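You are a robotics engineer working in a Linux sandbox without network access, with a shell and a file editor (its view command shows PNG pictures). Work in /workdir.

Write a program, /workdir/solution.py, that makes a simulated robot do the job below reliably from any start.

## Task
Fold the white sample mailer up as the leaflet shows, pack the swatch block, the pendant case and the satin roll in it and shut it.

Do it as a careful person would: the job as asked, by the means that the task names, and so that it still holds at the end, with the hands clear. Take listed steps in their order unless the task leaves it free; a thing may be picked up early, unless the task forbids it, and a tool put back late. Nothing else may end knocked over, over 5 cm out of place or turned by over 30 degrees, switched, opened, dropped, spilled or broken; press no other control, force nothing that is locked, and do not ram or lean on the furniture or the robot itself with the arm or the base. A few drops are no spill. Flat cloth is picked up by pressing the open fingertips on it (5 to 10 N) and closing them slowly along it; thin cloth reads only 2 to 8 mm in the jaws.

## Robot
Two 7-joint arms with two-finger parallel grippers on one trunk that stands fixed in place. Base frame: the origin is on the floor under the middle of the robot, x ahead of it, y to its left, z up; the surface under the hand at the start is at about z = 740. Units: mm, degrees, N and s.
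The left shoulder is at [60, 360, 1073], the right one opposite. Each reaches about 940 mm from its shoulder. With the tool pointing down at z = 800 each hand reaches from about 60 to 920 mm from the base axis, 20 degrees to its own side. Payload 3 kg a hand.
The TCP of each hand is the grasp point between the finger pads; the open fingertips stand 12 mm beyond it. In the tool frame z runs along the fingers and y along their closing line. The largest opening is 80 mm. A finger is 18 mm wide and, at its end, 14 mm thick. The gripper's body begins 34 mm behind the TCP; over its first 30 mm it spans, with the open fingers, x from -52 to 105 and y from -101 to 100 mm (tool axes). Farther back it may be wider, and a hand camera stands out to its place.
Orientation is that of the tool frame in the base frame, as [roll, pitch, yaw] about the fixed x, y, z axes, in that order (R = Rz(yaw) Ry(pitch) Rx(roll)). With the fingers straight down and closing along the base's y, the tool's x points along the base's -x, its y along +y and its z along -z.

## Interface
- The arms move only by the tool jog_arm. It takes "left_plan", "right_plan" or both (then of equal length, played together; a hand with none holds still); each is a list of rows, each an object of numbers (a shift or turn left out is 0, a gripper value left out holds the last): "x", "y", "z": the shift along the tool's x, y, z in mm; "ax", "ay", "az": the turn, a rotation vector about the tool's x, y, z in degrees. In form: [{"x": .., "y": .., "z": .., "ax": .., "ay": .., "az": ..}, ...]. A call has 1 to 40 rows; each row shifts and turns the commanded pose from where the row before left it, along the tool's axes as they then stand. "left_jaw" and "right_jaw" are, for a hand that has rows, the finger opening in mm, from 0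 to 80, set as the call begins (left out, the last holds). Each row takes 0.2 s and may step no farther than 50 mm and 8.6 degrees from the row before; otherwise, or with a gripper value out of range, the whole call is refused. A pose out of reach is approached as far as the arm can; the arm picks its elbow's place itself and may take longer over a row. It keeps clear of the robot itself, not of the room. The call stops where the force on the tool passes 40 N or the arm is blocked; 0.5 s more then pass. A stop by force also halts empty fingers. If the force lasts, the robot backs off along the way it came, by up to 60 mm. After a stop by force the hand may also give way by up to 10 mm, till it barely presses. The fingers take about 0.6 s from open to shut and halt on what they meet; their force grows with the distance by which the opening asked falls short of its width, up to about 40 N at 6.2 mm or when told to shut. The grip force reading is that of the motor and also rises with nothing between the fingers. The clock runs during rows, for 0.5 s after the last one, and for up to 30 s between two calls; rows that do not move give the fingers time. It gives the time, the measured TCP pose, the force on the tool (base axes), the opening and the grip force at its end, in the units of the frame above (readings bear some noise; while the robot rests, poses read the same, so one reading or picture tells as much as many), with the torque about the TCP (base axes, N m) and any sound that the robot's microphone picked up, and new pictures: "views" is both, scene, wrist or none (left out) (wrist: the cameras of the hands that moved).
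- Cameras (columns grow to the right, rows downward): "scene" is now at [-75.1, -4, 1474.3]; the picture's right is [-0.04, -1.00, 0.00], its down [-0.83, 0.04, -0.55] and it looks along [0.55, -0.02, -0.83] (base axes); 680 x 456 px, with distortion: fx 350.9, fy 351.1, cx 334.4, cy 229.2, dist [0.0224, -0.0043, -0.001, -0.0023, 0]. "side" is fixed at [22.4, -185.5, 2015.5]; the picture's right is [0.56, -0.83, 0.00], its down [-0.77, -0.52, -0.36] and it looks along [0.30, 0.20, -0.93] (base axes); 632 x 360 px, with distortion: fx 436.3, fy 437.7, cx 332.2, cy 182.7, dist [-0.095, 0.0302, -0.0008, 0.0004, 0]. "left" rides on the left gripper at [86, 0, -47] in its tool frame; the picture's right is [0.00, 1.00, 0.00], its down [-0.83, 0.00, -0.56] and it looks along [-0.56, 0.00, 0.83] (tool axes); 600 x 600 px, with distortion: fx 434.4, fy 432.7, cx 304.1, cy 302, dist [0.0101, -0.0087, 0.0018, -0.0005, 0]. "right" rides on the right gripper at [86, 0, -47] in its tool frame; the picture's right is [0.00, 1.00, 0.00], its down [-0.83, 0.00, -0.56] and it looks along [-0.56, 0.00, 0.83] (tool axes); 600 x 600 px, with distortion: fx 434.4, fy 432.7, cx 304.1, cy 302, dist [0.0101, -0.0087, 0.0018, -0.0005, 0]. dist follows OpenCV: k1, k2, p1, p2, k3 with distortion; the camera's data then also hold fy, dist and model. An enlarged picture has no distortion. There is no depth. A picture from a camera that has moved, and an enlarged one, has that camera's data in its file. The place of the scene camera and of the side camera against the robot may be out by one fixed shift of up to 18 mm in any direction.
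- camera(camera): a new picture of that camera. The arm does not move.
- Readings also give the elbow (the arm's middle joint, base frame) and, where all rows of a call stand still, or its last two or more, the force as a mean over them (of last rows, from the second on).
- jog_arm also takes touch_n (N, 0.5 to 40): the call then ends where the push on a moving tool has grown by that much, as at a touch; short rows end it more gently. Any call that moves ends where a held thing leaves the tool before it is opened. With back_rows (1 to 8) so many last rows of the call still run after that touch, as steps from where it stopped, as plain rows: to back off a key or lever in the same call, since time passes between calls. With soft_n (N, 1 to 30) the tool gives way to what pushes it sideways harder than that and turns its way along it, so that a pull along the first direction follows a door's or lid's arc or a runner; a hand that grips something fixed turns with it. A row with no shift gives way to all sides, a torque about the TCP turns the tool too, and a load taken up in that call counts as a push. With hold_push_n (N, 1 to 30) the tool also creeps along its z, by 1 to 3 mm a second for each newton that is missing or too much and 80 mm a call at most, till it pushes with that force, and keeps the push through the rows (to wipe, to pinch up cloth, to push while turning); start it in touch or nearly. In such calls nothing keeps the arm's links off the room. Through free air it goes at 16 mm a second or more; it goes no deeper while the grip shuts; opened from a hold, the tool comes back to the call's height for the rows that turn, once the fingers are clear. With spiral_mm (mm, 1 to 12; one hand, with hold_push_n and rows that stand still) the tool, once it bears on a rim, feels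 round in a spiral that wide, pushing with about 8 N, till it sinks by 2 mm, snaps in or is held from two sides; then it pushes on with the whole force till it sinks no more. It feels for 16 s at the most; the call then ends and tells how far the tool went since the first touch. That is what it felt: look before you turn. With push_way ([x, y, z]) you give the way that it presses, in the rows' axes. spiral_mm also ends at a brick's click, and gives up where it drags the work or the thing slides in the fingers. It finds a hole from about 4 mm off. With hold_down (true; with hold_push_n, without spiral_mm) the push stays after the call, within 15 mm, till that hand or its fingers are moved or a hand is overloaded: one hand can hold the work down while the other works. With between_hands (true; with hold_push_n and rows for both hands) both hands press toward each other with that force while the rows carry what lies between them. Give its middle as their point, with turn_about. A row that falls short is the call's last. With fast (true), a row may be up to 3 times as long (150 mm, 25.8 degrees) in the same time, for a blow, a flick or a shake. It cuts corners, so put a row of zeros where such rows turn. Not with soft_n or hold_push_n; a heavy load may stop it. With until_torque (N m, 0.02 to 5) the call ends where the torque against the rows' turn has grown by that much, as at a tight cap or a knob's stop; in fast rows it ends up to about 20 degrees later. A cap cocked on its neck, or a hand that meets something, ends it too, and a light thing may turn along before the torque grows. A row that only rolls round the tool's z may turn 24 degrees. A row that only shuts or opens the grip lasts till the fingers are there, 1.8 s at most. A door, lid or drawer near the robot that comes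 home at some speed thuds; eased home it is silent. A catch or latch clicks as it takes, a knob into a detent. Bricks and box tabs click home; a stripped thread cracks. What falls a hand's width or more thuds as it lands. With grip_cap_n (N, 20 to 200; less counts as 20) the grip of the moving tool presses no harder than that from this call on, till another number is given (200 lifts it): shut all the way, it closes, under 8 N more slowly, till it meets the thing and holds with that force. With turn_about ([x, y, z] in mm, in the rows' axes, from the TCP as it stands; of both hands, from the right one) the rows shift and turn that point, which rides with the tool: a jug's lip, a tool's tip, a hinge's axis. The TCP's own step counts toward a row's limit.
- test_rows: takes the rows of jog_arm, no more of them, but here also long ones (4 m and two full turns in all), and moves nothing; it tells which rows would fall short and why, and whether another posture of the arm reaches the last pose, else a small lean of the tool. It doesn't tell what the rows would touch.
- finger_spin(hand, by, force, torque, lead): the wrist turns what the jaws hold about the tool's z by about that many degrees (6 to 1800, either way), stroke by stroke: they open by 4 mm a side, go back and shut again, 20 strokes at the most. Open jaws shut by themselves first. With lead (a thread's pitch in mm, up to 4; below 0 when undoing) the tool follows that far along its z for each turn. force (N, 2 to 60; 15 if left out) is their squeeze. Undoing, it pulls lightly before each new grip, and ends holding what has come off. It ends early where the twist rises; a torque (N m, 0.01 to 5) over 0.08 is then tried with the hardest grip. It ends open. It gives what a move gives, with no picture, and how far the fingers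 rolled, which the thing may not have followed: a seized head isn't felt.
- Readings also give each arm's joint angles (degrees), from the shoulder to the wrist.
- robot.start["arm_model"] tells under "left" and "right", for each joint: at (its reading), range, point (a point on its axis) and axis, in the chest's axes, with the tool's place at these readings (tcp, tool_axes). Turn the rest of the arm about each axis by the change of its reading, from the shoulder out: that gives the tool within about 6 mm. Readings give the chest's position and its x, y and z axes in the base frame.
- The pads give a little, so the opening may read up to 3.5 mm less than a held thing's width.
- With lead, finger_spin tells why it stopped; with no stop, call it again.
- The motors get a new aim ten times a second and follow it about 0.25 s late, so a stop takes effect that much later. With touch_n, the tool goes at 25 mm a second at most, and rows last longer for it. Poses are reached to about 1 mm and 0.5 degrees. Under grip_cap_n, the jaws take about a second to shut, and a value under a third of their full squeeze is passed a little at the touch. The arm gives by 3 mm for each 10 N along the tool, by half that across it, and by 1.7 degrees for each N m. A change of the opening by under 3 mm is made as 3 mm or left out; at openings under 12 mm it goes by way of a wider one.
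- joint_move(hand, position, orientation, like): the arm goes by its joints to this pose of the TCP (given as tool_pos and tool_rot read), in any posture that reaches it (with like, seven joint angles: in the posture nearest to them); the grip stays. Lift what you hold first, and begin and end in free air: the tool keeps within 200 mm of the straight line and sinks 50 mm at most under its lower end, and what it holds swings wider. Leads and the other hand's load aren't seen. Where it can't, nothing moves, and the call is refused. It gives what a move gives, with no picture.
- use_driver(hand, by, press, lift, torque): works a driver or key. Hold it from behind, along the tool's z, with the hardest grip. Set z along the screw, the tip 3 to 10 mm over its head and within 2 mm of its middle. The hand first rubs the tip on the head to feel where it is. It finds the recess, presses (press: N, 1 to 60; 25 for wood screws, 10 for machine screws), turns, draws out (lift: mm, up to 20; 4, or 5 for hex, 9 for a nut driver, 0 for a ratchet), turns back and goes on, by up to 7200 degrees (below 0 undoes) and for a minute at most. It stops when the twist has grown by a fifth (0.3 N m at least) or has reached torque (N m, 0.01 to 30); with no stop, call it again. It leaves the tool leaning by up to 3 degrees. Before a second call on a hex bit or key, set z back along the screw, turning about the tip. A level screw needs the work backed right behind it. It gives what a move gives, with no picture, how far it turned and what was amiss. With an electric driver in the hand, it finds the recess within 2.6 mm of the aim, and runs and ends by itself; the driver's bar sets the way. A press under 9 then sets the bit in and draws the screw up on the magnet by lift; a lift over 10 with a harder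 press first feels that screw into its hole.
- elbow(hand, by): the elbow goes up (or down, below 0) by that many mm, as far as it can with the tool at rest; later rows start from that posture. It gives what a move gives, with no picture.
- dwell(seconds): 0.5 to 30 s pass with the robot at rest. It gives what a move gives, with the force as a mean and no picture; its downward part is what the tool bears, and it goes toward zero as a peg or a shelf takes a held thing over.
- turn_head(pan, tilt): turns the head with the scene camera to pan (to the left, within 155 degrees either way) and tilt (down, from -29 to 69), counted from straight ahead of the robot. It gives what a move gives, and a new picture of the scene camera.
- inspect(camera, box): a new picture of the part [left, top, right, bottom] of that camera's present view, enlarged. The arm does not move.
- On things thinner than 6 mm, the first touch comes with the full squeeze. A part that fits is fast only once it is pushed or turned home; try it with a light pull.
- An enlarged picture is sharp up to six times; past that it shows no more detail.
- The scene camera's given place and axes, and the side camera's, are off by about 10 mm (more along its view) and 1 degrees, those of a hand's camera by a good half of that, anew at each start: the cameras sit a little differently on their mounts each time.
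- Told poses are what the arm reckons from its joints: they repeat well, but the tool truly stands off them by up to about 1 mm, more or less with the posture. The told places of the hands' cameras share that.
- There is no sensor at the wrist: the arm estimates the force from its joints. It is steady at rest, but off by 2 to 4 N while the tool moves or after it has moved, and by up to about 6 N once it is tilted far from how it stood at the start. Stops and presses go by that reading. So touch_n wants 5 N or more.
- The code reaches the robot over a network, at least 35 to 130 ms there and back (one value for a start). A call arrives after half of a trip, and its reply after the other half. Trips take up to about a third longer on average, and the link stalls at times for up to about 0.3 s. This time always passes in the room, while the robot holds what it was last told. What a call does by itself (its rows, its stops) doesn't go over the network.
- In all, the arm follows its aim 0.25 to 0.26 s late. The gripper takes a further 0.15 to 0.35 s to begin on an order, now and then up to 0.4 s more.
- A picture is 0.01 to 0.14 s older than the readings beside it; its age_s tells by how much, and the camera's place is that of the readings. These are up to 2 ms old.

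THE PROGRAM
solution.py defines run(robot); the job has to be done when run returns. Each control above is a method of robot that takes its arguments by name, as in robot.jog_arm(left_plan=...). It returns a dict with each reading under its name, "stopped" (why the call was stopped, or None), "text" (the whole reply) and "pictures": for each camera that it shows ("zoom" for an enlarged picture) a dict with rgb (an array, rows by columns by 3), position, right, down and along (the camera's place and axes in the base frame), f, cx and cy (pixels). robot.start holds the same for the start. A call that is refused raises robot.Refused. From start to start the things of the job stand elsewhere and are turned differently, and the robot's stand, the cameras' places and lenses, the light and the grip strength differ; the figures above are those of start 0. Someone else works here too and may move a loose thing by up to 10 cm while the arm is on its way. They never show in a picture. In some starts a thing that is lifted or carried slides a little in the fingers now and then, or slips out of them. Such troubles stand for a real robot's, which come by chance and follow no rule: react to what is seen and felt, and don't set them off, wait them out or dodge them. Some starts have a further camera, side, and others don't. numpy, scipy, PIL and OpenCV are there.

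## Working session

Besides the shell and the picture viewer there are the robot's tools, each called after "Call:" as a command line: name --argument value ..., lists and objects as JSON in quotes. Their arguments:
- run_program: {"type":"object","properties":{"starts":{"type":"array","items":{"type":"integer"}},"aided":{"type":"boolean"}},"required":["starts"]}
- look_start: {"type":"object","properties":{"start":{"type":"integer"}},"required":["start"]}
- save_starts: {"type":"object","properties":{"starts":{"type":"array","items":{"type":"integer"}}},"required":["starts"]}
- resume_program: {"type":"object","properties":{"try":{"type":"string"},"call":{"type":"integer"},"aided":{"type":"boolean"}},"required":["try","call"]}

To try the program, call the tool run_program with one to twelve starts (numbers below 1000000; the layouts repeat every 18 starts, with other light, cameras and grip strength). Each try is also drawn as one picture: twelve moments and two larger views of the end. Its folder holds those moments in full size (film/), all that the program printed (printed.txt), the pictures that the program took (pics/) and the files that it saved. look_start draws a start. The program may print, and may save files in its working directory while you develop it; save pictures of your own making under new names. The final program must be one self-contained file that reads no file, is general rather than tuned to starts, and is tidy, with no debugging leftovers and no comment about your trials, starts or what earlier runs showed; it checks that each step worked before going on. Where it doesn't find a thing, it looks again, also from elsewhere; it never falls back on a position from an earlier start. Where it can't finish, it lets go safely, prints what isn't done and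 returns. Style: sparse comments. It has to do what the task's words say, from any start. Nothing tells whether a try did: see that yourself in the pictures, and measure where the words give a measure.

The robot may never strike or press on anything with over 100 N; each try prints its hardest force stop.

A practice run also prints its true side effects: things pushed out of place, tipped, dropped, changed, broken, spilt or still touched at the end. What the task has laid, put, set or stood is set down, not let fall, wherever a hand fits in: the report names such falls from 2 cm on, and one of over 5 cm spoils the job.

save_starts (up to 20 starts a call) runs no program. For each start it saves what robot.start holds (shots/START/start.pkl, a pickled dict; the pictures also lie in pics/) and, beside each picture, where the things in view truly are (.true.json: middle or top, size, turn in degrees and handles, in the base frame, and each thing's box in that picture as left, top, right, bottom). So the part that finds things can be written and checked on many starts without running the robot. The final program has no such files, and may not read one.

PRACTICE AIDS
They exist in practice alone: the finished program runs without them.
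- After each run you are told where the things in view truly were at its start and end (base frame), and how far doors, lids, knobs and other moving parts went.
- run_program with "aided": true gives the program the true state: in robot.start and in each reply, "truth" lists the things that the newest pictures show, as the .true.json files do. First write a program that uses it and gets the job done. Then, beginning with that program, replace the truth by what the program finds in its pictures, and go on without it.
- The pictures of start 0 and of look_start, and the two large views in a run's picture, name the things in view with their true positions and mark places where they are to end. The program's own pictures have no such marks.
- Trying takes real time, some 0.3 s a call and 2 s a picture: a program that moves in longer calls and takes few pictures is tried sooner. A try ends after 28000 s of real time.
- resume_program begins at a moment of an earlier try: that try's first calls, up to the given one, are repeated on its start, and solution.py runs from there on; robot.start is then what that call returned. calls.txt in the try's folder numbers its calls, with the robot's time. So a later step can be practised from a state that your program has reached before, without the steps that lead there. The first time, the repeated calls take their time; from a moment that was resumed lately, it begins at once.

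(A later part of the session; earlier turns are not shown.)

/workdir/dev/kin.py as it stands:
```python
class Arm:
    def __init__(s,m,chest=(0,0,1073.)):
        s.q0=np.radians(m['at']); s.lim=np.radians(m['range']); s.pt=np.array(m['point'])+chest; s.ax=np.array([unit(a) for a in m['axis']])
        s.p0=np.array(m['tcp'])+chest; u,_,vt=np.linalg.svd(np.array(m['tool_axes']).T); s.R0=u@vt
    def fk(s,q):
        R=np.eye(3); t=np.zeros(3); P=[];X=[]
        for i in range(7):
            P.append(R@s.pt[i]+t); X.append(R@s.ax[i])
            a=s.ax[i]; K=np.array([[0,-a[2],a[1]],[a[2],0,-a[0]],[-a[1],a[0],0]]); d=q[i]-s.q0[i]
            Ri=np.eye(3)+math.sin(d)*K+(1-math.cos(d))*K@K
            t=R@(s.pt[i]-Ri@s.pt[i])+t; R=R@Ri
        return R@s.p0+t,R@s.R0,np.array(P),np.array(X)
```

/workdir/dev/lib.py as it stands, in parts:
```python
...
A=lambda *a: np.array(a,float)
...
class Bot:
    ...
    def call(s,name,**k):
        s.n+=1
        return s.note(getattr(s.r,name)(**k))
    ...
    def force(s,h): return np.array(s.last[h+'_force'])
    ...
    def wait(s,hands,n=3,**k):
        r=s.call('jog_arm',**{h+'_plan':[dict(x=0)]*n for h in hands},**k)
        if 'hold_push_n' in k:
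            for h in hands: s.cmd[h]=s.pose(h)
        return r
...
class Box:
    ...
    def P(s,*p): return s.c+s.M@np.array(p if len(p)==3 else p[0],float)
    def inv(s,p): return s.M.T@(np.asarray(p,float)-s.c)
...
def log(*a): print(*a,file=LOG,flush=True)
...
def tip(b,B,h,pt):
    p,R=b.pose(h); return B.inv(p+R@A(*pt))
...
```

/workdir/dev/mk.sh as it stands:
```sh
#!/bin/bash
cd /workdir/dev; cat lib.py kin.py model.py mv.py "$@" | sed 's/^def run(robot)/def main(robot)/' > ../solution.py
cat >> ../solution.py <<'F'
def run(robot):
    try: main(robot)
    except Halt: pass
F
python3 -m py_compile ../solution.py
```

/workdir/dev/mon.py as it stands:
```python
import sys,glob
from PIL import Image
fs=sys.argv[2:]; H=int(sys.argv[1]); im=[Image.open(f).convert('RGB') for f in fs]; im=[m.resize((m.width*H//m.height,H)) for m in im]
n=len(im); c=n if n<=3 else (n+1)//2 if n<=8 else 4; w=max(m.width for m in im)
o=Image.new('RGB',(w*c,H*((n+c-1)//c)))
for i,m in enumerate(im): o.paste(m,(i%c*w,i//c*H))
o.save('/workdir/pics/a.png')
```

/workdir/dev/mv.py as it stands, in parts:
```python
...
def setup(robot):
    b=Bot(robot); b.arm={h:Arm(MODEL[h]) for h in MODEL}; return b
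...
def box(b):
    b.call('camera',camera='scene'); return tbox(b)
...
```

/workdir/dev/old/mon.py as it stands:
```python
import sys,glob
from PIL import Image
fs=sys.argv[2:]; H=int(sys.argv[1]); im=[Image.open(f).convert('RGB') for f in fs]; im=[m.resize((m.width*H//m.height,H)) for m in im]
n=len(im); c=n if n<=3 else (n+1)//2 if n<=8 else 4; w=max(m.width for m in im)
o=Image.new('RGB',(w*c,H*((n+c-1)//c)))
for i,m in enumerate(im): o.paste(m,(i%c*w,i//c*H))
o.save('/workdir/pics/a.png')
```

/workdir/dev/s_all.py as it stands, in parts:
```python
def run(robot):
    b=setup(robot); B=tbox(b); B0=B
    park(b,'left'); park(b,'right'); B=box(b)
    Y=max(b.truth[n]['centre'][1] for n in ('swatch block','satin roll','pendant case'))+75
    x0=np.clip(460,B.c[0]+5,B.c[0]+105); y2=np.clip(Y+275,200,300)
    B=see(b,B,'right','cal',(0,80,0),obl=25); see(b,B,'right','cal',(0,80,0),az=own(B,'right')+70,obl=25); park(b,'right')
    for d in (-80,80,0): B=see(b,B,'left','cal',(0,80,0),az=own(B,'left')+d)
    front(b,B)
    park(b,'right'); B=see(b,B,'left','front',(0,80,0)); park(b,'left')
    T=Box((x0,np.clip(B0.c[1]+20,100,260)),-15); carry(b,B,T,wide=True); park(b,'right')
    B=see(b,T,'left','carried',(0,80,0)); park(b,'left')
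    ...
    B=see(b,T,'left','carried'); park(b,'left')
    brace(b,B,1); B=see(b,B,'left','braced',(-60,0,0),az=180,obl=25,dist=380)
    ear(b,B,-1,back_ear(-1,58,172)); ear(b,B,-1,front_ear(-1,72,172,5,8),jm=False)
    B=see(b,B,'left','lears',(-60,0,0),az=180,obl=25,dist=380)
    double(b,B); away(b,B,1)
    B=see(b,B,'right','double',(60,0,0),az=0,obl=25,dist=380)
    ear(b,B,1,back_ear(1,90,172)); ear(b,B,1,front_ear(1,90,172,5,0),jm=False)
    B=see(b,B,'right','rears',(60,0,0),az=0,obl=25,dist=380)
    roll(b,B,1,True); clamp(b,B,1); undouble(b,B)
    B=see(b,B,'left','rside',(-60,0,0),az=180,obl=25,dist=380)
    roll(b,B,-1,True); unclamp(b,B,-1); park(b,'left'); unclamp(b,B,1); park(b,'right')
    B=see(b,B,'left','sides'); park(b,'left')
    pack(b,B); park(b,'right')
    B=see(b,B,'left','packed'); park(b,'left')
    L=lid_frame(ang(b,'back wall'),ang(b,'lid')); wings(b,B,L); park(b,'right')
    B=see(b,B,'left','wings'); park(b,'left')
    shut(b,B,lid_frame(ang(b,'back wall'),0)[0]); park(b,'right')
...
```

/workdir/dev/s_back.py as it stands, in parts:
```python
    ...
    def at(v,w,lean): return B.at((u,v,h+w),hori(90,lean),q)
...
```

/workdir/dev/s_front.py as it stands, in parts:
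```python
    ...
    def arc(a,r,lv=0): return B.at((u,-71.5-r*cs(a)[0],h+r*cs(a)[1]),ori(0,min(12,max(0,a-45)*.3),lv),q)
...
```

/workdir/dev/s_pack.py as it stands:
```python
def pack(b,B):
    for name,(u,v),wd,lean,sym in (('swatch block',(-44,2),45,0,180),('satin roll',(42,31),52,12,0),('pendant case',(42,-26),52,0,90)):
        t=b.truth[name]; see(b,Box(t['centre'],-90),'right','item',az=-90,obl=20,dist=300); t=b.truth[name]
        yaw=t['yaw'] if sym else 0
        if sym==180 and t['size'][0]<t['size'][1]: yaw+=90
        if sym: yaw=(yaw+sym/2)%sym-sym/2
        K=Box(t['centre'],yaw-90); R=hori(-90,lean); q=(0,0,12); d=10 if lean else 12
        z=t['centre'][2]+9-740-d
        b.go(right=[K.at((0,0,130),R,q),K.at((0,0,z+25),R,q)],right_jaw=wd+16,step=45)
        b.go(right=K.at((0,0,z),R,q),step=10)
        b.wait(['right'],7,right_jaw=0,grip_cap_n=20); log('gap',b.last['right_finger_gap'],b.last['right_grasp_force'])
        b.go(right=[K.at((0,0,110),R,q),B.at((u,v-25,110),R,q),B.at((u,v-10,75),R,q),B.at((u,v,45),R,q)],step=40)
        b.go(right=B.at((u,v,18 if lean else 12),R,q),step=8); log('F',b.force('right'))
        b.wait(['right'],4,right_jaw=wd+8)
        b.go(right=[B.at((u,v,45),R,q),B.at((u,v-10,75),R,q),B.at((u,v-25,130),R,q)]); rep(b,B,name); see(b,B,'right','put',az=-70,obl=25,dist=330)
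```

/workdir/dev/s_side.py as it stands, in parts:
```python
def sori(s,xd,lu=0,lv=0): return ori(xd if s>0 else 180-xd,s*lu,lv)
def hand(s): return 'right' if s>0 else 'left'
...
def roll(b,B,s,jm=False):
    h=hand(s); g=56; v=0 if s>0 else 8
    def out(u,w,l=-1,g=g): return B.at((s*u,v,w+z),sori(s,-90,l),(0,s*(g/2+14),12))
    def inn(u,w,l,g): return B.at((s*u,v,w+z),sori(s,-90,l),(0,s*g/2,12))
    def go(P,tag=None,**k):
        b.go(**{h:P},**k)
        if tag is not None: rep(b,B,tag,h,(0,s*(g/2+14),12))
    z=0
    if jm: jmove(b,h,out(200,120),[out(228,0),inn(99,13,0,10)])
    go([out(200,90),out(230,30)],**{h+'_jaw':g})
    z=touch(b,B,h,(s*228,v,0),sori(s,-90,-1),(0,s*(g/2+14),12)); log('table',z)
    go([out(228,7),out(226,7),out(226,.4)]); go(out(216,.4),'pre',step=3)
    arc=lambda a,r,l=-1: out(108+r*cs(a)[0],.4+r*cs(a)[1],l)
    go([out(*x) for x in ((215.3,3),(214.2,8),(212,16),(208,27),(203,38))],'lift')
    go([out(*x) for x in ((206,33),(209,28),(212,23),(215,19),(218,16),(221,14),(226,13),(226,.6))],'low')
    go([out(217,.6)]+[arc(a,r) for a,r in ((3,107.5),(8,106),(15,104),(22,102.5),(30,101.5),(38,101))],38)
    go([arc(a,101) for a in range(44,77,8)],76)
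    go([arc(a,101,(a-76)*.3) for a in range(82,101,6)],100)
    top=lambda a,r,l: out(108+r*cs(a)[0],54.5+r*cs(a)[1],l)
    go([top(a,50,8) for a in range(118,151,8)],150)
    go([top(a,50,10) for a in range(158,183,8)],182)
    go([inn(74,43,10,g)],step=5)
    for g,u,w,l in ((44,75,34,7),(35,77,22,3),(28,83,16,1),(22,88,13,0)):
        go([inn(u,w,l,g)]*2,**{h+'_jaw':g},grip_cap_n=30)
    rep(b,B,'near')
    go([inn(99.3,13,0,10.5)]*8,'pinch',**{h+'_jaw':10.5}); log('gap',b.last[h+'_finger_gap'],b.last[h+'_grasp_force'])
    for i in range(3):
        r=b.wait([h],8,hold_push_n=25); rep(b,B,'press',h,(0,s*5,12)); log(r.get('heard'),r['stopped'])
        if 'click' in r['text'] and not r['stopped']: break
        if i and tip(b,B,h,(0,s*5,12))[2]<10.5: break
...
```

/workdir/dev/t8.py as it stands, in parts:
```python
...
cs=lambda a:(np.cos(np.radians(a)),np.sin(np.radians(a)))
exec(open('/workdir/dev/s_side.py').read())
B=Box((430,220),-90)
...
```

```bash
cd /workdir; dev/lg 2 'SEE|HALT|stopped|SHORT|jmove|SOUND|left tool|edge|feel|eye' | grep -v 'SEE cal'
```

```text
== runs/069_start11 170 341.4 s camera
  feel right 1 [ 0.2 -0.4  0. ] [ 2.6 -4.6  7.9]
edge -123.42957057083734
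39 SEE front | F=77 | m [-1.5 13.9] 1 0
53 SEE carried | F=77 | m [0. 0.] 0 0
  feel left 1 [0.7 0.6 0.1] [-0.8 -1.3  3.8]
67 edge L [0.6 4.2 0.4] R [-1.5 -3.1 23. ] [ -0.4 309.9   1. ]
87 SEE back | B=65 F=77 lid=2 | m [ 0.3 -1. ] 0 0
101 SEE carried | B=59 F=77 lid=2 | m [-0. -2.] 0 0
111 SEE braced | B=59 F=77 lid=2 | m [0. 0.] 0 0
128 SEE lears | B=57 F=70 lid=2 | m [0. 0.] 0 0
147 SEE double | B=89 F=88 Lbe=103 Lfe=102 lid=-30 | m [0. 1.] 0 0
164 SEE rears | B=89 F=88 Lbe=104 Lfe=103 lid=-32 | m [0. 0.] 0 0
  stopped: 169 stopped in row 1 (right hand): the force on the tool passed its limit at 40 N (the readings are from
HALT B=85 F=86 Lbe=103 Lfe=100 [459.0, 219.0, 741.0] -90.0
== runs/069_start17 216 388.1 s camera
  eye unreachable 0 0 1
  eye unreachable 0 10 1
  feel right 1 [ 0.  -0.6  0.3] [ 0.4 -3.4  8.3]
edge -123.26876622322663
38 SEE front | F=77 | m [-1.7 15.2] 1 0
52 SEE carried | F=77 | m [ 0.5 -1.9] 0 0
  feel left 1 [0.1 0.3 0.2] [-3.9 -4.6  8. ]
66 edge L [2.7 3.4 0.6] R [-1.1 -5.2 23.4] [  0.5 310.9   1.7]
86 SEE back | B=68 F=76 | m [1.  0.3] 0 0
100 SEE carried | B=61 F=77 | m [-0. -1.] 0 0
110 SEE braced | B=61 F=77 | m [0. 0.] 0 0
127 SEE lears | B=57 F=70 | m [0. 0.] 0 0
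146 SEE double | B=90 F=90 Lbe=101 Lfe=100 lid=-34 | m [0. 1.] 0 0
163 SEE rears | B=91 F=90 Lbe=102 Lfe=102 lid=-35 | m [0. 0.] 0 0
  feel right 1 [-0.4  0.5  5.8] [ 5.  -7.6 25. ]
199 SEE rside | B=64 F=92 lid=-19 | m [-1.  1.] 0 0
  feel left 1 [0.4 1.  0.6] [ 2.7 -0.1  7.3]
  stopped: 215 stopped in row 4 (left hand): the force on the tool passed its limit at 48 N (the readings are from 
HALT F=92 Lbe=119 Li=27 Lt=65 [554.0, 294.0, 741.0] -91.0
```

```bash
cd /workdir/dev; python3 - <<'E'
s=open('s_side.py').read()
s=s.replace("h=hand(s); g=56; v=0 if s>0 else 8","h=hand(s); g=0; v=0 if s>0 else 8")
s=s.replace("def out(u,w,l=-1,g=g):","def out(u,w,l=-1):")
s=s.replace("    go([arc(a,101) for a in range(44,77,8)],76)\n    go([arc(a,101,(a-76)*.3) for a in range(82,101,6)],100)\n","    go([arc(a,101) for a in range(44,77,8)],76)\n    b.wait([h],5,**{h+'_jaw':56},grip_cap_n=200); g=56\n    go([arc(a,101,(a-76)*.3) for a in (94,100)],100)\n")
s=s.replace("    go([out(228,7),out(226,7),out(226,.4)]); go(out(216,.4),'pre',step=3)","    go([out(228,7),out(226,7),out(226,.4)]); go(out(217.5,.4),'pre',step=3)")
s=s.replace("((215.3,3),(214.2,8),(212,16),(208,27),(203,38))","((216.8,3),(215.5,8),(213,16),(208.5,27),(203,38))")
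open('s_side.py','w').write(s)
s=open('s_all.py').read()
open('e28.py','w').write("def run(robot):\n    b=setup(robot); B=box(b)\n"+s[s.index("    roll(b,B,1,True)"):])
E
./mk.sh s_front.py s_back.py s_side.py s_pack.py s_lid.py s_trv.py e28.py
```

```text
(no output)
```

Call:
resume_program --try "069_start11" --call 164 --aided true

```text
start 11: the program ran to its end; ended at 568 s after 139 calls; force stops 1, the hardest at 44 N; side effects: sample mailer lid is still touched; sample mailer right dust is still touched; sample mailer left dust is still touched; picture: runs/070_start11/film.png
truly, at the start (base frame, mm): white sample mailer middle [411.0, 187.0, 741.0], turned -75.0 degrees; swatch block middle [536.0, -131.0, 758.0], turned -83.0 degrees; white sample mailer inside top [415.0, 188.0, 743.0], turned -75.0 degrees; pendant case middle [451.0, -137.0, 758.0], turned -90.0 degrees; satin roll middle [366.0, -144.0, 758.0], turned -86.0 degrees; white sample mailer back wall middle [506.0, 212.0, 741.0], turned to -0.0 degrees (shut 90.0, open 0.0); white sample mailer lid middle [599.0, 236.0, 741.0], turned to 0.0 degrees (shut 90.0, open 0.0); white sample mailer left back ear middle [470.0, 344.0, 741.0], turned to 0.0 degrees (shut 90.0, open 0.0); white sample mailer left outer wall middle [377.0, 318.0, 741.0], turned to 0.0 degrees (shut 90.0, open 0.0); white sample mailer right back ear middle [539.0, 79.0, 741.0], turned to 0.0 degrees (shut 90.0, open 0.0); white sample mailer right outer wall middle [445.0, 57.0, 741.0], turned to 0.0 degrees (shut 90.0, open 0.0); white sample mailer front wall middle [316.0, 163.0, 741.0], turned to 0.0 degrees (shut 90.0, open 0.0); sample board middle [451.0, -137.0, 744.0],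 turned -86.0 degrees; white sample mailer left wall top middle [369.0, 347.0, 741.0], turned to 0.0 degrees (shut 90.0, open 0.0); white sample mailer left lid wing middle [573.0, 350.0, 741.0], turned to 0.0 degrees (shut 90.0, open 0.0); white sample mailer right lid wing middle [631.0, 124.0, 741.0], turned to 0.0 degrees (shut 90.0, open 0.0)
truly, at the end (base frame, mm): white sample mailer middle [265.0, 454.0, 743.0], turned -74.0 degrees; swatch block middle [462.0, 266.0, 749.0], turned 0.0 degrees; white sample mailer inside top [269.0, 455.0, 745.0], turned -74.0 degrees; pendant case middle [433.0, 180.0, 749.0], turned -90.0 degrees; satin roll middle [491.0, 180.0, 749.0], turned -85.0 degrees; white sample mailer left lid wing middle [305.0, 564.0, 872.0], turned to 103.9 degrees (shut 90.0, open 0.0); white sample mailer right lid wing middle [361.0, 374.0, 876.0], turned to 63.0 degrees (shut 90.0, open 0.0); white sample mailer lid middle [348.0, 480.0, 867.0], turned to -11.6 degrees (shut 90.0, open 0.0); white sample mailer tuck flap middle [366.0, 487.0, 958.0], turned to -1.0 degrees (shut 90.0, open 0.0); white sample mailer left wall top middle [234.0, 555.0, 796.0], turned to 70.0 degrees (shut 90.0, open 0.0); white sample mailer left back ear middle [274.0, 566.0, 769.0], turned to 89.6 degrees (shut 90.0, open 0.0); white sample mailer right back ear middle [332.0, 364.0, 773.0], turned to 89.6 degrees (shut 90.0, open 0.0); white sample mailer right wall top middle [292.0, 353.0, 798.0], turned to 89.3 degrees (shut 90.0, open 0.0); white sample mailer left inner wall middle [236.0, 550.0, 771.0], turned to 105.9 degrees (shut 90.0, open 0.0); white sample mailer left outer wall middle [234.0, 558.0, 768.0], turned to 89.6 degrees (shut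 90.0, open 0.0); white sample mailer right outer wall middle [294.0, 350.0, 772.0], turned to 89.5 degrees (shut 90.0, open 0.0)
truly, parts that move: white sample mailer back wall turns from 90 (shut) to 0 (open) degrees: -0 at the start, -0 to 131.6 on the way, 87.5 at the end; white sample mailer lid turns from 90 (shut) to 0 (open) degrees: 0 at the start, -32 to 24.7 on the way, -11.6 at the end; white sample mailer left back ear turns from 90 (shut) to 0 (open) degrees: 0 at the start, -1.4 to 171.5 on the way, 89.6 at the end; white sample mailer left outer wall turns from 90 (shut) to 0 (open) degrees: 0 at the start, 0 to 91 on the way, 89.6 at the end; white sample mailer right back ear turns from 90 (shut) to 0 (open) degrees: 0 at the start, -1.4 to 171.3 on the way, 89.6 at the end; white sample mailer right outer wall turns from 90 (shut) to 0 (open) degrees: 0 at the start, -0.1 to 90.5 on the way, 89.5 at the end; white sample mailer front wall turns from 90 (shut) to 0 (open) degrees: 0 at the start, 0 to 136.1 on the way, 87.4 at the end; white sample mailer left wall top turns from 90 (shut) to 0 (open) degrees: 0 at the start, 0 to 97.8 on the way, 70 at the end
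```

```bash
cd /workdir; dev/lg 1 | cut -c1-150
```

```text
== runs/070_start11 303 567.6 s camera
  feel right 1 [-0.8  0.1  0.3] [ 1.6 -2.2  8.8]
table 0.30571776011788643
9 pre L [-0.6  1.  21.3] R [ 3.9 -0.6  2.2] [218.2   0.2   0.2]
10 lift L [-1.4  0.9 21.4] R [ 8.2 -0.4  0.5] [206.    0.6  38.5]
11 low L [-1.1  1.7 20.6] R [ 0.6 -3.   2.6] [225.7  -0.1   0.6]
12 38 L [-1.3  1.3 20.9] R [ 4.2 -1.2 -3. ] [189.2   0.4  62.6]
13 76 L [-0.7  1.3 21.4] R [ 3.2 -1.4  0.8] [132.9  -0.1  97.9]
15 100 L [-1.5  1.2 21.2] R [ 2.9 -2.5 -1.9] [90.9 -0.1 99.4]
16 150 L [-0.9  0.7 22. ] R [ 3.4 -1.4  1.7] [64.9  0.4 79.3]
17 182 L [-1.3  0.9 21.6] R [ 0.1 -2.3  2.8] [57.8  0.1 53.9]
22 near L [-1.1  1.6 20.7] R [ 0.2 -1.5  4.8] 
23 pinch L [-0.6  1.6 20.7] R [-3.  -2.4  8.8] [76.7  0.1 17.5]
gap 14.9 23.3
24 press L [-0.5  1.9 22.4] R [ 3.9 -7.1 24.2] [96.7  0.2 17.1]
None None
25 press L [-0.9  2.  22.4] R [ 4.  -7.2 24.4] [97.   0.2 17. ]
None None
26 press L [-1.   2.1 22.3] R [ 3.9 -7.2 24.4] [97.2  0.4 16.7]
None None
35 undouble L [-0.7  3.4 -1.1] R [ 1.2 -2.4 17.8] 
39 SEE rside | B=84 F=84 lid=-15 Ri=105 Rt=70 | m [-1.  0.] 0 0
  feel left 1 [-0.   0.1  0.7] [-0.4 -0.4 10.9]
table 0.6540714893168342
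47 pre L [-4.2  1.9 -0.7] R [ 4.6 -2.6 18.5] [-218.8    8.5    1. ]
48 lift L [-9.9  4.6  0.5] R [ 4.6 -1.6 17. ] [-206.2    8.9   39.6]
49 low L [-0.6  1.2  0.7] R [ 5.  -4.9 16.1] [-226.     7.7    0.9]
50 38 L [-4.5  1.4 -0.6] R [ 6.3 -2.9 20.7] [-188.5    8.3   63.5]
51 76 L [-2.5  2.7 -1.9] R [ 4.9 -2.1 17.8] [-132.5    8.2   99. ]
53 100 L [-1.9  2.4 -2.1] R [ 4.5  0.5 16. ] [-91.1   8.  100.1]
54 150 L [-3.6  1.5  1.3] R [ 3.8 -1.2 17.5] [-66.    8.4  80.5]
55 182 L [-2.4  2.   2.6] R [ 5.4 -2.1 19.6] [-58.4   8.3  54.3]
  SOUND 57 ['heard: click, click']
60 near L [ 0.7 -0.6  6.1] R [ 3.8 -1.  17.9] 
61 pinch L [ 0.2 -1.9 11.3] R [-0.8 -0.7 17.8] [-80.1   8.1  17. ]
gap 14.4 20.3
62 press L [-0.3 -4.1 21.7] R [-0.2 -2.1 18.9] [-100.9    8.6   15.6]
None None
63 press L [-5.3 -3.4 23.8] R [ 1.  -2.3 20.6] [-101.8    9.5   12.1]
None None
64 press L [-5.3  0.1 23.4] R [-0.3 -0.5 17.9] [-101.8    9.6   12.1]
None None
74 SEE sides | B=87 F=87 Li=107 Lt=70 lid=-15 | m [-2.  0.] 0 0
78 SEE item | lid=-15 | m [-353.  -77.] 0 0
gap 44.4 19.6
F [-2.2 -0.7 -2.4]
85 swatch block L [-0.4  3.3 -0.8] R [ 0.6 -1.6 -0.4] 
89 SEE put | B=87 Lt=70 lid=-12 | m [-223. -188.] 24 0
93 SEE item | B=87 Li=107 Lt=70 lid=-12 | m [-589.  -95.] 24 0
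gap 50.9 18.1
F [ 0.  -0.4 -1.2]
100 satin roll L [-2.4  2.4 -0.4] R [ 1.2 -0.7 -3.1] 
104 SEE put | B=87 Lt=70 lid=-12 | m [-223. -188.] 24 0
108 SEE item | B=87 Li=107 Lt=70 lid=-12 | m [-582. -180.] 24 0
gap 50.6 17.3
F [-1.3 -0.5 -3. ]
115 pendant case L [-1.6  2.5 -0.7] R [ 0.3 -1.3 -0.7] 
119 SEE put | B=87 Lt=70 lid=-12 | m [-223. -188.] 24 0
123 SEE packed | B=87 F=87 lid=-12 | m [-223. -188.] 24 0
  jmove left margin 4 None [-62.7, 6.6, -10.3, 121.8, 31.5, 108.0, 43.1]
130 pinch L [-0.2  1.7 -2.4] R [-1.9  0.3 -0.5] 
gap 2.9 2.6
131 twist L [-3.   0.4 -1.4] R [ 1.3 -0.6 -2.5] 
gap 2.9 2.9
134 rel L [ 1.5 -0.8 -1.3] R [-0.1 -2.2 -2.6] 
gap 35.8 35.8
135 edge L [-0.5 -0.6 -2. ] R [-0.   0.4  0.8] 
gap 35.8 35.8
136 100 L [-10.5   3.2  -0.7] R [11.1 -3.6 -0.2] 
gap 36.0 36.0
137 120 L [-26.3   5.3  -0.1] R [25.9 -6.6  1.4] 
gap 30.5 31.7
  stopped: 138 stopped in row 4 (left hand): the force on the tool passed its limit at 44 N (the readings are from 
HALT Li=106 Lw=104 Lt=70 lid=-12 Rw=63 [265.0, 454.0, 743.0] -74.0
```

```bash
cd /workdir/dev; cat > e29.py <<'E'
def run(robot):
    b=setup(robot); B=box(b); s=1; h='right'; z=.3; v=0
    def inn(u,w,l,g): return B.at((s*u,v,w+z),sori(s,-90,l),(0,s*g/2,12))
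    def shot(t):
        b.call('camera',camera='scene'); b.call('camera',camera='side'); r=b.call('camera',camera='left'); p=r['pictures']['left']
        X=B.P(100,0,25)-p['position']; q=A(X@p['right'],X@p['down'])/(X@p['along'])*p['f']+A(p['cx'],p['cy'])
        b.call('inspect',camera='left',box=[int(q[0]-140),int(min(q[1],530)-70),int(q[0]+140),int(min(q[1],530)+70)])
        log(t,' '.join(f"{n[2:]}={t['now']}" for n,t in sorted(b.truth.items()) if 'now' in t and ('right' in n or n.endswith('k wall') or 'front wall' in n)),B.M.T@b.force(h),tip(b,B,h,(0,0,12)),b.last['right_finger_gap'],b.last['right_grasp_force'],B.inv(b.truth['m']['centre']),b.truth['m']['tilt'])
    shot(0)
    b.go(right=inn(74,43,10,56),step=5); shot(1)
    for g,u,w,l in ((44,75,34,7),(35,77,22,3),(28,83,16,1),(22,88,13,0)):
        b.go(right=[inn(u,w,l,g)]*2,right_jaw=g,grip_cap_n=30); shot(g)
    b.go(right=[inn(99.3,13,0,10.5)]*8,right_jaw=10.5); shot('pinch')
E
./mk.sh s_front.py s_side.py e29.py
```

```text
(no output)
```

Call:
resume_program --try "070_start11" --call 181 --aided true

```text
start 11: the program ran to its end; ended at 372 s after 35 calls; force stops 0; side effects: sample mailer left front ear is still touched; sample mailer left back ear is still touched; sample mailer right side is still touched; sample mailer right inner is still touched; sample mailer lid is still touched; picture: runs/071_start11/film.png
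truly, at the start (base frame, mm): white sample mailer middle [411.0, 187.0, 741.0], turned -75.0 degrees; swatch block middle [536.0, -131.0, 758.0], turned -83.0 degrees; white sample mailer inside top [415.0, 188.0, 743.0], turned -75.0 degrees; pendant case middle [451.0, -137.0, 758.0], turned -90.0 degrees; satin roll middle [366.0, -144.0, 758.0], turned -86.0 degrees; white sample mailer back wall middle [506.0, 212.0, 741.0], turned to -0.0 degrees (shut 90.0, open 0.0); white sample mailer lid middle [599.0, 236.0, 741.0], turned to 0.0 degrees (shut 90.0, open 0.0); white sample mailer left back ear middle [470.0, 344.0, 741.0], turned to 0.0 degrees (shut 90.0, open 0.0); white sample mailer left outer wall middle [377.0, 318.0, 741.0], turned to 0.0 degrees (shut 90.0, open 0.0); white sample mailer right back ear middle [539.0, 79.0, 741.0], turned to 0.0 degrees (shut 90.0, open 0.0); white sample mailer right outer wall middle [445.0, 57.0, 741.0], turned to 0.0 degrees (shut 90.0, open 0.0); white sample mailer front wall middle [316.0, 163.0, 741.0], turned to 0.0 degrees (shut 90.0, open 0.0); sample board middle [451.0, -137.0, 744.0], turned -86.0 degrees; white sample mailer left wall top middle [369.0, 347.0, 741.0], turned to 0.0 degrees (shut 90.0, open 0.0); white sample mailer left lid wing middle [573.0, 350.0, 741.0], turned to 0.0 degrees (shut 90.0, open 0.0); white sample mailer right lid wing middle [631.0, 124.0, 741.0], turned to 0.0 degrees (shut 90.0, open 0.0)
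truly, at the end (base frame, mm): white sample mailer middle [459.0, 220.0, 741.0], turned -90.0 degrees; swatch block middle [536.0, -131.0, 758.0], turned -83.0 degrees; white sample mailer inside top [463.0, 220.0, 743.0], turned -90.0 degrees; pendant case middle [451.0, -137.0, 758.0], turned -90.0 degrees; satin roll middle [366.0, -144.0, 758.0], turned -86.0 degrees; white sample mailer right inner wall middle [459.0, 123.0, 771.0], turned to 92.2 degrees (shut 90.0, open 0.0); white sample mailer right outer wall middle [459.0, 111.0, 768.0], turned to 89.7 degrees (shut 90.0, open 0.0); white sample mailer right wall top middle [459.0, 115.0, 795.0], turned to 76.4 degrees (shut 90.0, open 0.0); white sample mailer right front ear middle [419.0, 115.0, 768.0], turned to 89.6 degrees (shut 90.0, open 0.0); white sample mailer left front ear middle [419.0, 317.0, 768.0], turned to 103.3 degrees (shut 90.0, open 0.0); white sample mailer left back ear middle [500.0, 316.0, 767.0], turned to 104.5 degrees (shut 90.0, open 0.0); white sample mailer left outer wall middle [460.0, 355.0, 742.0], turned to 0.1 degrees (shut 90.0, open 0.0); white sample mailer left wall top middle [460.0, 385.0, 742.0], turned to -0.0 degrees (shut 90.0, open 0.0); white sample mailer left inner wall middle [460.0, 414.0, 742.0], turned to -0.0 degrees (shut 90.0, open 0.0); white sample mailer front wall middle [387.0, 220.0, 768.0], turned to 88.4 degrees (shut 90.0, open 0.0); white sample mailer back wall middle [531.0, 219.0, 768.0], turned to 89.8 degrees (shut 90.0, open 0.0)
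truly, parts that move: white sample mailer back wall turns from 90 (shut) to 0 (open) degrees: -0 at the start, -0 to 89.8 on the way, 89.8 at the end; white sample mailer lid turns from 90 (shut) to 0 (open) degrees: 0 at the start, -32 to 0 on the way, -32 at the end; white sample mailer left back ear turns from 90 (shut) to 0 (open) degrees: 0 at the start, 0 to 104.6 on the way, 104.5 at the end; white sample mailer left outer wall turns from 90 (shut) to 0 (open) degrees: 0 at the start, 0 to 0.1 on the way, 0.1 at the end; white sample mailer right back ear turns from 90 (shut) to 0 (open) degrees: 0 at the start, 0 to 90 on the way, 89.6 at the end; white sample mailer right outer wall turns from 90 (shut) to 0 (open) degrees: 0 at the start, 0 to 90.5 on the way, 89.7 at the end; white sample mailer front wall turns from 90 (shut) to 0 (open) degrees: 0 at the start, 0 to 88.6 on the way, 88.4 at the end; white sample mailer left wall top turns from 90 (shut) to 0 (open) degrees: 0 at the start, 0 to 0 on the way, -0 at the end
```

```bash
cd /workdir; dev/lg 1 | sed 's/right //g; s/ wall//g'; d=$(ls -d runs/* | tail -1); python3 dev/mon.py 200 $(ls $d/pics/*zoom.png | tail -7)
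```

```text
== runs/071_start11 216 371.4 s inspect
0 front=88.4 back ear=90.0 front ear=90.0 inner=12.3 outer=90.5 top=87.0 [ 0.1 -2.3  2.8] [100.    0.2  46.4] 55.9 0.1 [0. 0. 1.] 0
1 front=88.4 back ear=90.0 front ear=90.0 inner=13.3 outer=90.5 top=99.2 [ 0.8 -1.9  3.2] [101.6   0.5  38.2] 56.2 0.1 [0. 0. 1.] 0
44 front=88.4 back ear=89.9 front ear=89.9 inner=28.7 outer=90.4 top=99.4 [-0.5  0.4  1.2] [96.3 -0.2 31. ] 44.2 1.0 [0. 0. 1.] 0
35 front=88.4 back ear=89.8 front ear=89.8 inner=43.6 outer=90.3 top=99.3 [-0.3  0.3  0.6] [94.1 -0.8 20.1] 36.5 0.9 [0. 0. 1.] 0
28 back=89.7 front=88.4 back ear=89.8 front ear=89.8 inner=54.9 outer=90.3 top=99.3 [-1.2 -1.8  2.4] [96.9  0.3 16. ] 28.6 0.1 [0. 0. 1.] 0
22 back=89.7 front=88.4 back ear=89.6 front ear=89.6 inner=60.7 outer=89.2 top=98.2 [-0.4 -3.4  8.5] [98.4  0.4 15.4] 24.2 15.7 [0. 0. 1.] 0
pinch back=89.7 front=88.4 back ear=89.6 front ear=89.6 inner=92.2 outer=89.7 top=76.5 [-1.9 -2.8 10.3] [102.    0.1  16.8] 16.8 23.1 [0. 0. 1.] 0
```

View /workdir/pics/a.png

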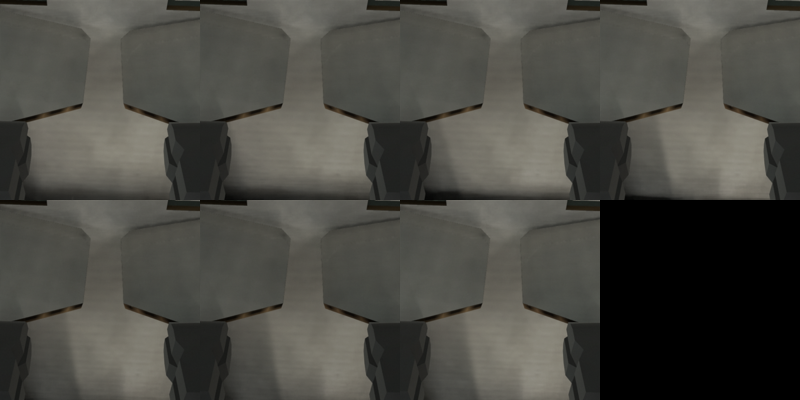

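```bash
cd /workdir/dev; cat > e29.py <<'E'
def run(robot):
    b=setup(robot); B=box(b); s=1; h='right'; z=.3; v=0
    def inn(u,w,l,g): return B.at((s*u,v,w+z),sori(s,-90,l),(0,s*g/2,12))
    def shot(t):
        b.call('camera',camera='side'); r=b.call('camera',camera='right')
        log(t,' '.join(f"{n[2:]}={t['now']}" for n,t in sorted(b.truth.items()) if 'now' in t and 'right' in n and 'ear' not in n),B.M.T@b.force(h),tip(b,B,h,(0,0,12)),b.last['right_finger_gap'],b.last['right_grasp_force'],B.inv(b.truth['m']['centre']),b.truth['m']['tilt'])
    b.go(right=inn(74,43,10,56),step=5)
    for g,u,w,l in ((44,75,34,7),(35,77,22,3),(28,83,16,1)):
        b.go(right=[inn(u,w,l,g)]*2,right_jaw=g,grip_cap_n=200)
    shot(g)
    for g,w in ((22,17),(17,18.5),(13,19.5),(9,19.5),(5,19.5)):
        G=max(g,10.5)
        b.go(right=[inn(109.8-G,w,0,G)]*4,right_jaw=g); shot(g)
    b.wait([h],4,right_jaw=12); shot('loose')
    for i in range(2):
        r=b.wait([h],8,hold_push_n=25); shot('press'); log(r.get('heard'),r['stopped'])
E
./mk.sh s_front.py s_side.py e29.py
```

```text
(no output)
```

Call:
resume_program --try "070_start11" --call 181 --aided true

```text
start 11: the program ran to its end; ended at 382 s after 32 calls; force stops 0; side effects: sample mailer left front ear is still touched; sample mailer left back ear is still touched; sample mailer right side is still touched; sample mailer lid is still touched; sample mailer right roll is still touched; picture: runs/072_start11/film.png
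truly, at the start (base frame, mm): white sample mailer middle [411.0, 187.0, 741.0], turned -75.0 degrees; swatch block middle [536.0, -131.0, 758.0], turned -83.0 degrees; white sample mailer inside top [415.0, 188.0, 743.0], turned -75.0 degrees; pendant case middle [451.0, -137.0, 758.0], turned -90.0 degrees; satin roll middle [366.0, -144.0, 758.0], turned -86.0 degrees; white sample mailer back wall middle [506.0, 212.0, 741.0], turned to -0.0 degrees (shut 90.0, open 0.0); white sample mailer lid middle [599.0, 236.0, 741.0], turned to 0.0 degrees (shut 90.0, open 0.0); white sample mailer left back ear middle [470.0, 344.0, 741.0], turned to 0.0 degrees (shut 90.0, open 0.0); white sample mailer left outer wall middle [377.0, 318.0, 741.0], turned to 0.0 degrees (shut 90.0, open 0.0); white sample mailer right back ear middle [539.0, 79.0, 741.0], turned to 0.0 degrees (shut 90.0, open 0.0); white sample mailer right outer wall middle [445.0, 57.0, 741.0], turned to 0.0 degrees (shut 90.0, open 0.0); white sample mailer front wall middle [316.0, 163.0, 741.0], turned to 0.0 degrees (shut 90.0, open 0.0); sample board middle [451.0, -137.0, 744.0], turned -86.0 degrees; white sample mailer left wall top middle [369.0, 347.0, 741.0], turned to 0.0 degrees (shut 90.0, open 0.0); white sample mailer left lid wing middle [573.0, 350.0, 741.0], turned to 0.0 degrees (shut 90.0, open 0.0); white sample mailer right lid wing middle [631.0, 124.0, 741.0], turned to 0.0 degrees (shut 90.0, open 0.0)
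truly, at the end (base frame, mm): white sample mailer middle [460.0, 221.0, 741.0], turned -90.0 degrees; swatch block middle [536.0, -131.0, 758.0], turned -83.0 degrees; white sample mailer inside top [464.0, 221.0, 743.0], turned -90.0 degrees; pendant case middle [451.0, -137.0, 758.0], turned -90.0 degrees; satin roll middle [366.0, -144.0, 758.0], turned -86.0 degrees; white sample mailer right outer wall middle [460.0, 113.0, 768.0], turned to 90.2 degrees (shut 90.0, open 0.0); white sample mailer right inner wall middle [460.0, 120.0, 771.0], turned to 107.7 degrees (shut 90.0, open 0.0); white sample mailer right wall top middle [460.0, 116.0, 796.0], turned to 69.8 degrees (shut 90.0, open 0.0); white sample mailer right front ear middle [420.0, 116.0, 767.0], turned to 89.8 degrees (shut 90.0, open 0.0); white sample mailer left front ear middle [420.0, 318.0, 767.0], turned to 104.5 degrees (shut 90.0, open 0.0); white sample mailer left back ear middle [501.0, 317.0, 767.0], turned to 105.5 degrees (shut 90.0, open 0.0); white sample mailer left outer wall middle [461.0, 356.0, 742.0], turned to 0.2 degrees (shut 90.0, open 0.0); white sample mailer left wall top middle [461.0, 386.0, 742.0], turned to -0.0 degrees (shut 90.0, open 0.0); white sample mailer left inner wall middle [461.0, 415.0, 742.0], turned to -0.0 degrees (shut 90.0, open 0.0); white sample mailer front wall middle [389.0, 221.0, 768.0], turned to 89.6 degrees (shut 90.0, open 0.0); white sample mailer back wall middle [531.0, 220.0, 768.0], turned to 90.5 degrees (shut 90.0, open 0.0)
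truly, parts that move: white sample mailer back wall turns from 90 (shut) to 0 (open) degrees: -0 at the start, -0 to 90.5 on the way, 90.5 at the end; white sample mailer lid turns from 90 (shut) to 0 (open) degrees: 0 at the start, 0 to 0 on the way, 0 at the end; white sample mailer left back ear turns from 90 (shut) to 0 (open) degrees: 0 at the start, 0 to 105.5 on the way, 105.5 at the end; white sample mailer left outer wall turns from 90 (shut) to 0 (open) degrees: 0 at the start, 0 to 0.2 on the way, 0.2 at the end; white sample mailer right back ear turns from 90 (shut) to 0 (open) degrees: 0 at the start, 0 to 0 on the way, 0 at the end; white sample mailer right outer wall turns from 90 (shut) to 0 (open) degrees: 0 at the start, 0 to 90.5 on the way, 90.2 at the end; white sample mailer front wall turns from 90 (shut) to 0 (open) degrees: 0 at the start, 0 to 89.8 on the way, 89.6 at the end; white sample mailer left wall top turns from 90 (shut) to 0 (open) degrees: 0 at the start, 0 to 0 on the way, -0 at the end
```

```bash
cd /workdir; dev/lg 1 | sed 's/right //g; s/ wall//g'
```

```text
== runs/072_start11 213 382.0 s camera
28 inner=54.9 outer=90.4 top=99.4 [-0.2 -0.6  3.1] [96.5 -0.4 15.6] 27.8 1.1 [0. 0. 1.] 0
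22 inner=65.9 outer=88.9 top=94.8 [ 0.5 -0.9  2. ] [99.   0.  16.4] 22.8 8.7 [0. 1. 1.] 0
17 inner=87.2 outer=88.8 top=80.3 [-2.6 -0.4 -0.7] [101.8  -0.2  18.1] 18.0 8.8 [0. 1. 1.] 0
13 inner=100.6 outer=89.3 top=72.3 [-3.2 -0.1 -0.6] [103.   -0.2  19.1] 13.9 7.4 [0. 0. 1.] 0
  left tool 17 stopped in row 4 (hand): the held 
9 inner=110.4 outer=90.0 top=69.6 [-1.9 -1.6 -1.6] [105.1  -0.1  19. ] 9.1 27.4 [-1.  1.  2.] 0
5 inner=110.5 outer=90.1 top=69.6 [ 2.1 -0.4 -2.3] [105.    0.1  19.1] 9.1 23.2 [-1.  1.  1.] 0
loose inner=108.0 outer=89.8 top=69.7 [-0.2 -1.  -1.4] [104.7   0.4  19.9] 11.5 0.2 [-1.  1.  1.] 0
press inner=107.8 outer=90.1 top=69.8 [ 9.  -6.7 24.6] [103.3   1.   11.8] 12.2 2.4 [-1.  1.  1.] 0
None None
press inner=107.7 outer=90.2 top=69.8 [ 9.1 -6.6 24.8] [103.2   1.1  11.8] 12.2 2.5 [-1.  1.  1.] 0
None None
```

```bash
cd /workdir/dev; python3 - <<'E'
s=open('e29.py').read()
s=s.replace("((22,17),(17,18.5),(13,19.5),(9,19.5),(5,19.5))","((22,17),(18,18.5),(14,19.5),(10,19.5))").replace("    b.wait([h],4,right_jaw=12); shot('loose')\n","")
open('e29.py','w').write(s)
E
./mk.sh s_front.py s_side.py e29.py
```

```text
(no output)
```

Call:
resume_program --try "070_start11" --call 181 --aided true

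```text
start 11: the program ran to its end; ended at 378 s after 26 calls; force stops 0; side effects: sample mailer left front ear is still touched; sample mailer left back ear is still touched; sample mailer right side is still touched; sample mailer right inner is still touched; sample mailer lid is still touched; sample mailer right roll is still touched; picture: runs/073_start11/film.png
truly, at the start (base frame, mm): white sample mailer middle [411.0, 187.0, 741.0], turned -75.0 degrees; swatch block middle [536.0, -131.0, 758.0], turned -83.0 degrees; white sample mailer inside top [415.0, 188.0, 743.0], turned -75.0 degrees; pendant case middle [451.0, -137.0, 758.0], turned -90.0 degrees; satin roll middle [366.0, -144.0, 758.0], turned -86.0 degrees; white sample mailer back wall middle [506.0, 212.0, 741.0], turned to -0.0 degrees (shut 90.0, open 0.0); white sample mailer lid middle [599.0, 236.0, 741.0], turned to 0.0 degrees (shut 90.0, open 0.0); white sample mailer left back ear middle [470.0, 344.0, 741.0], turned to 0.0 degrees (shut 90.0, open 0.0); white sample mailer left outer wall middle [377.0, 318.0, 741.0], turned to 0.0 degrees (shut 90.0, open 0.0); white sample mailer right back ear middle [539.0, 79.0, 741.0], turned to 0.0 degrees (shut 90.0, open 0.0); white sample mailer right outer wall middle [445.0, 57.0, 741.0], turned to 0.0 degrees (shut 90.0, open 0.0); white sample mailer front wall middle [316.0, 163.0, 741.0], turned to 0.0 degrees (shut 90.0, open 0.0); sample board middle [451.0, -137.0, 744.0], turned -86.0 degrees; white sample mailer left wall top middle [369.0, 347.0, 741.0], turned to 0.0 degrees (shut 90.0, open 0.0); white sample mailer left lid wing middle [573.0, 350.0, 741.0], turned to 0.0 degrees (shut 90.0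, open 0.0); white sample mailer right lid wing middle [631.0, 124.0, 741.0], turned to 0.0 degrees (shut 90.0, open 0.0)
truly, at the end (base frame, mm): white sample mailer middle [460.0, 221.0, 741.0], turned -90.0 degrees; swatch block middle [536.0, -131.0, 758.0], turned -83.0 degrees; white sample mailer inside top [464.0, 221.0, 743.0], turned -90.0 degrees; pendant case middle [451.0, -137.0, 758.0], turned -90.0 degrees; satin roll middle [366.0, -144.0, 758.0], turned -86.0 degrees; white sample mailer right outer wall middle [460.0, 112.0, 768.0], turned to 89.8 degrees (shut 90.0, open 0.0); white sample mailer right inner wall middle [460.0, 120.0, 771.0], turned to 107.6 degrees (shut 90.0, open 0.0); white sample mailer right wall top middle [460.0, 116.0, 796.0], turned to 70.0 degrees (shut 90.0, open 0.0); white sample mailer right front ear middle [420.0, 116.0, 767.0], turned to 89.6 degrees (shut 90.0, open 0.0); white sample mailer left front ear middle [420.0, 319.0, 767.0], turned to 102.7 degrees (shut 90.0, open 0.0); white sample mailer left back ear middle [501.0, 317.0, 766.0], turned to 105.6 degrees (shut 90.0, open 0.0); white sample mailer left outer wall middle [461.0, 356.0, 742.0], turned to 0.5 degrees (shut 90.0, open 0.0); white sample mailer left wall top middle [461.0, 386.0, 742.0], turned to -0.0 degrees (shut 90.0, open 0.0); white sample mailer left inner wall middle [462.0, 415.0, 742.0], turned to -0.0 degrees (shut 90.0, open 0.0); white sample mailer front wall middle [389.0, 221.0, 768.0], turned to 89.6 degrees (shut 90.0, open 0.0); white sample mailer back wall middle [531.0, 220.0, 768.0], turned to 90.7 degrees (shut 90.0, open 0.0)
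truly, parts that move: white sample mailer back wall turns from 90 (shut) to 0 (open) degrees: -0 at the start, -0 to 90.7 on the way, 90.7 at the end; white sample mailer lid turns from 90 (shut) to 0 (open) degrees: 0 at the start, 0 to 0 on the way, 0 at the end; white sample mailer left back ear turns from 90 (shut) to 0 (open) degrees: 0 at the start, 0 to 105.7 on the way, 105.6 at the end; white sample mailer left outer wall turns from 90 (shut) to 0 (open) degrees: 0 at the start, 0 to 0.5 on the way, 0.5 at the end; white sample mailer right back ear turns from 90 (shut) to 0 (open) degrees: 0 at the start, 0 to 0 on the way, 0 at the end; white sample mailer right outer wall turns from 90 (shut) to 0 (open) degrees: 0 at the start, 0 to 90.5 on the way, 89.8 at the end; white sample mailer front wall turns from 90 (shut) to 0 (open) degrees: 0 at the start, 0 to 89.6 on the way, 89.6 at the end; white sample mailer left wall top turns from 90 (shut) to 0 (open) degrees: 0 at the start, 0 to 0 on the way, -0 at the end
```

```bash
cd /workdir; dev/lg 1 | sed 's/right //g; s/ wall//g'
```

```text
== runs/073_start11 207 377.8 s camera
28 inner=54.3 outer=90.4 top=99.4 [-0.7 -0.6  2.5] [96.4 -0.4 15.6] 28.8 0.9 [0. 0. 1.] 0
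22 inner=61.5 outer=88.9 top=97.9 [-3.3 -0.5 -0.7] [98.9 -0.2 15.9] 24.0 10.9 [0. 0. 1.] 0
18 inner=82.5 outer=88.7 top=83.4 [-1.5 -0.4 -1.3] [101.4  -0.3  17.6] 19.2 9.0 [0. 0. 1.] 0
  left tool 14 stopped in row 4 (hand): the held 
14 inner=107.2 outer=89.7 top=69.9 [ 2.1 -0.6 -1.4] [103.    0.1  19.9] 13.7 0.2 [-1.  1.  1.] 0
10 inner=107.4 outer=89.7 top=69.7 [-1.1  0.   0. ] [104.2  -0.1  20.2] 10.8 6.0 [-1.  1.  1.] 0
press inner=107.6 outer=89.8 top=70.0 [ 6.7 -6.3 25.3] [103.9   1.3  11.8] 11.0 6.4 [-1.  1.  1.] 0
None None
press inner=107.6 outer=89.8 top=70.0 [ 6.8 -6.5 25. ] [103.8   1.4  11.8] 11.0 5.9 [-1.  1.  1.] 0
None None
```

```bash
cd /workdir/dev; cat > e30.py <<'E'
def run(robot):
    b=setup(robot); B=box(b); h='right'
    def shot(t):
        r=b.call('camera',camera='right')
        log(t,' '.join(f"{n[2:]}={t['now']}" for n,t in sorted(b.truth.items()) if 'now' in t and 'right' in n and 'ear' not in n),B.M.T@b.force(h),tip(b,B,h,(0,0,12)),b.last['right_finger_gap'],b.last['right_grasp_force'],B.inv(b.truth['m']['centre']),b.truth['m']['tilt'])
    shot(0)
    for n,g in ((12,6),(22,6),(30,6),(25,10),(25,6),(25,10)):
        r=b.wait([h],8,hold_push_n=n,right_jaw=g); shot((n,g)); log(r.get('heard'),r['stopped'])
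E
./mk.sh s_front.py s_side.py e30.py; sed -n 196,207p ../runs/073_start11/calls.txt | tr '\n' ';'
```

```text
196 370.7 s jog_arm;197 370.8 s camera;198 370.9 s camera;199 372.4 s jog_arm;200 372.5 s camera;201 372.7 s camera;202 375.0 s jog_arm;203 375.1 s camera;204 375.2 s camera;205 377.5 s jog_arm;206 377.6 s camera;207 377.8 s camera;
```

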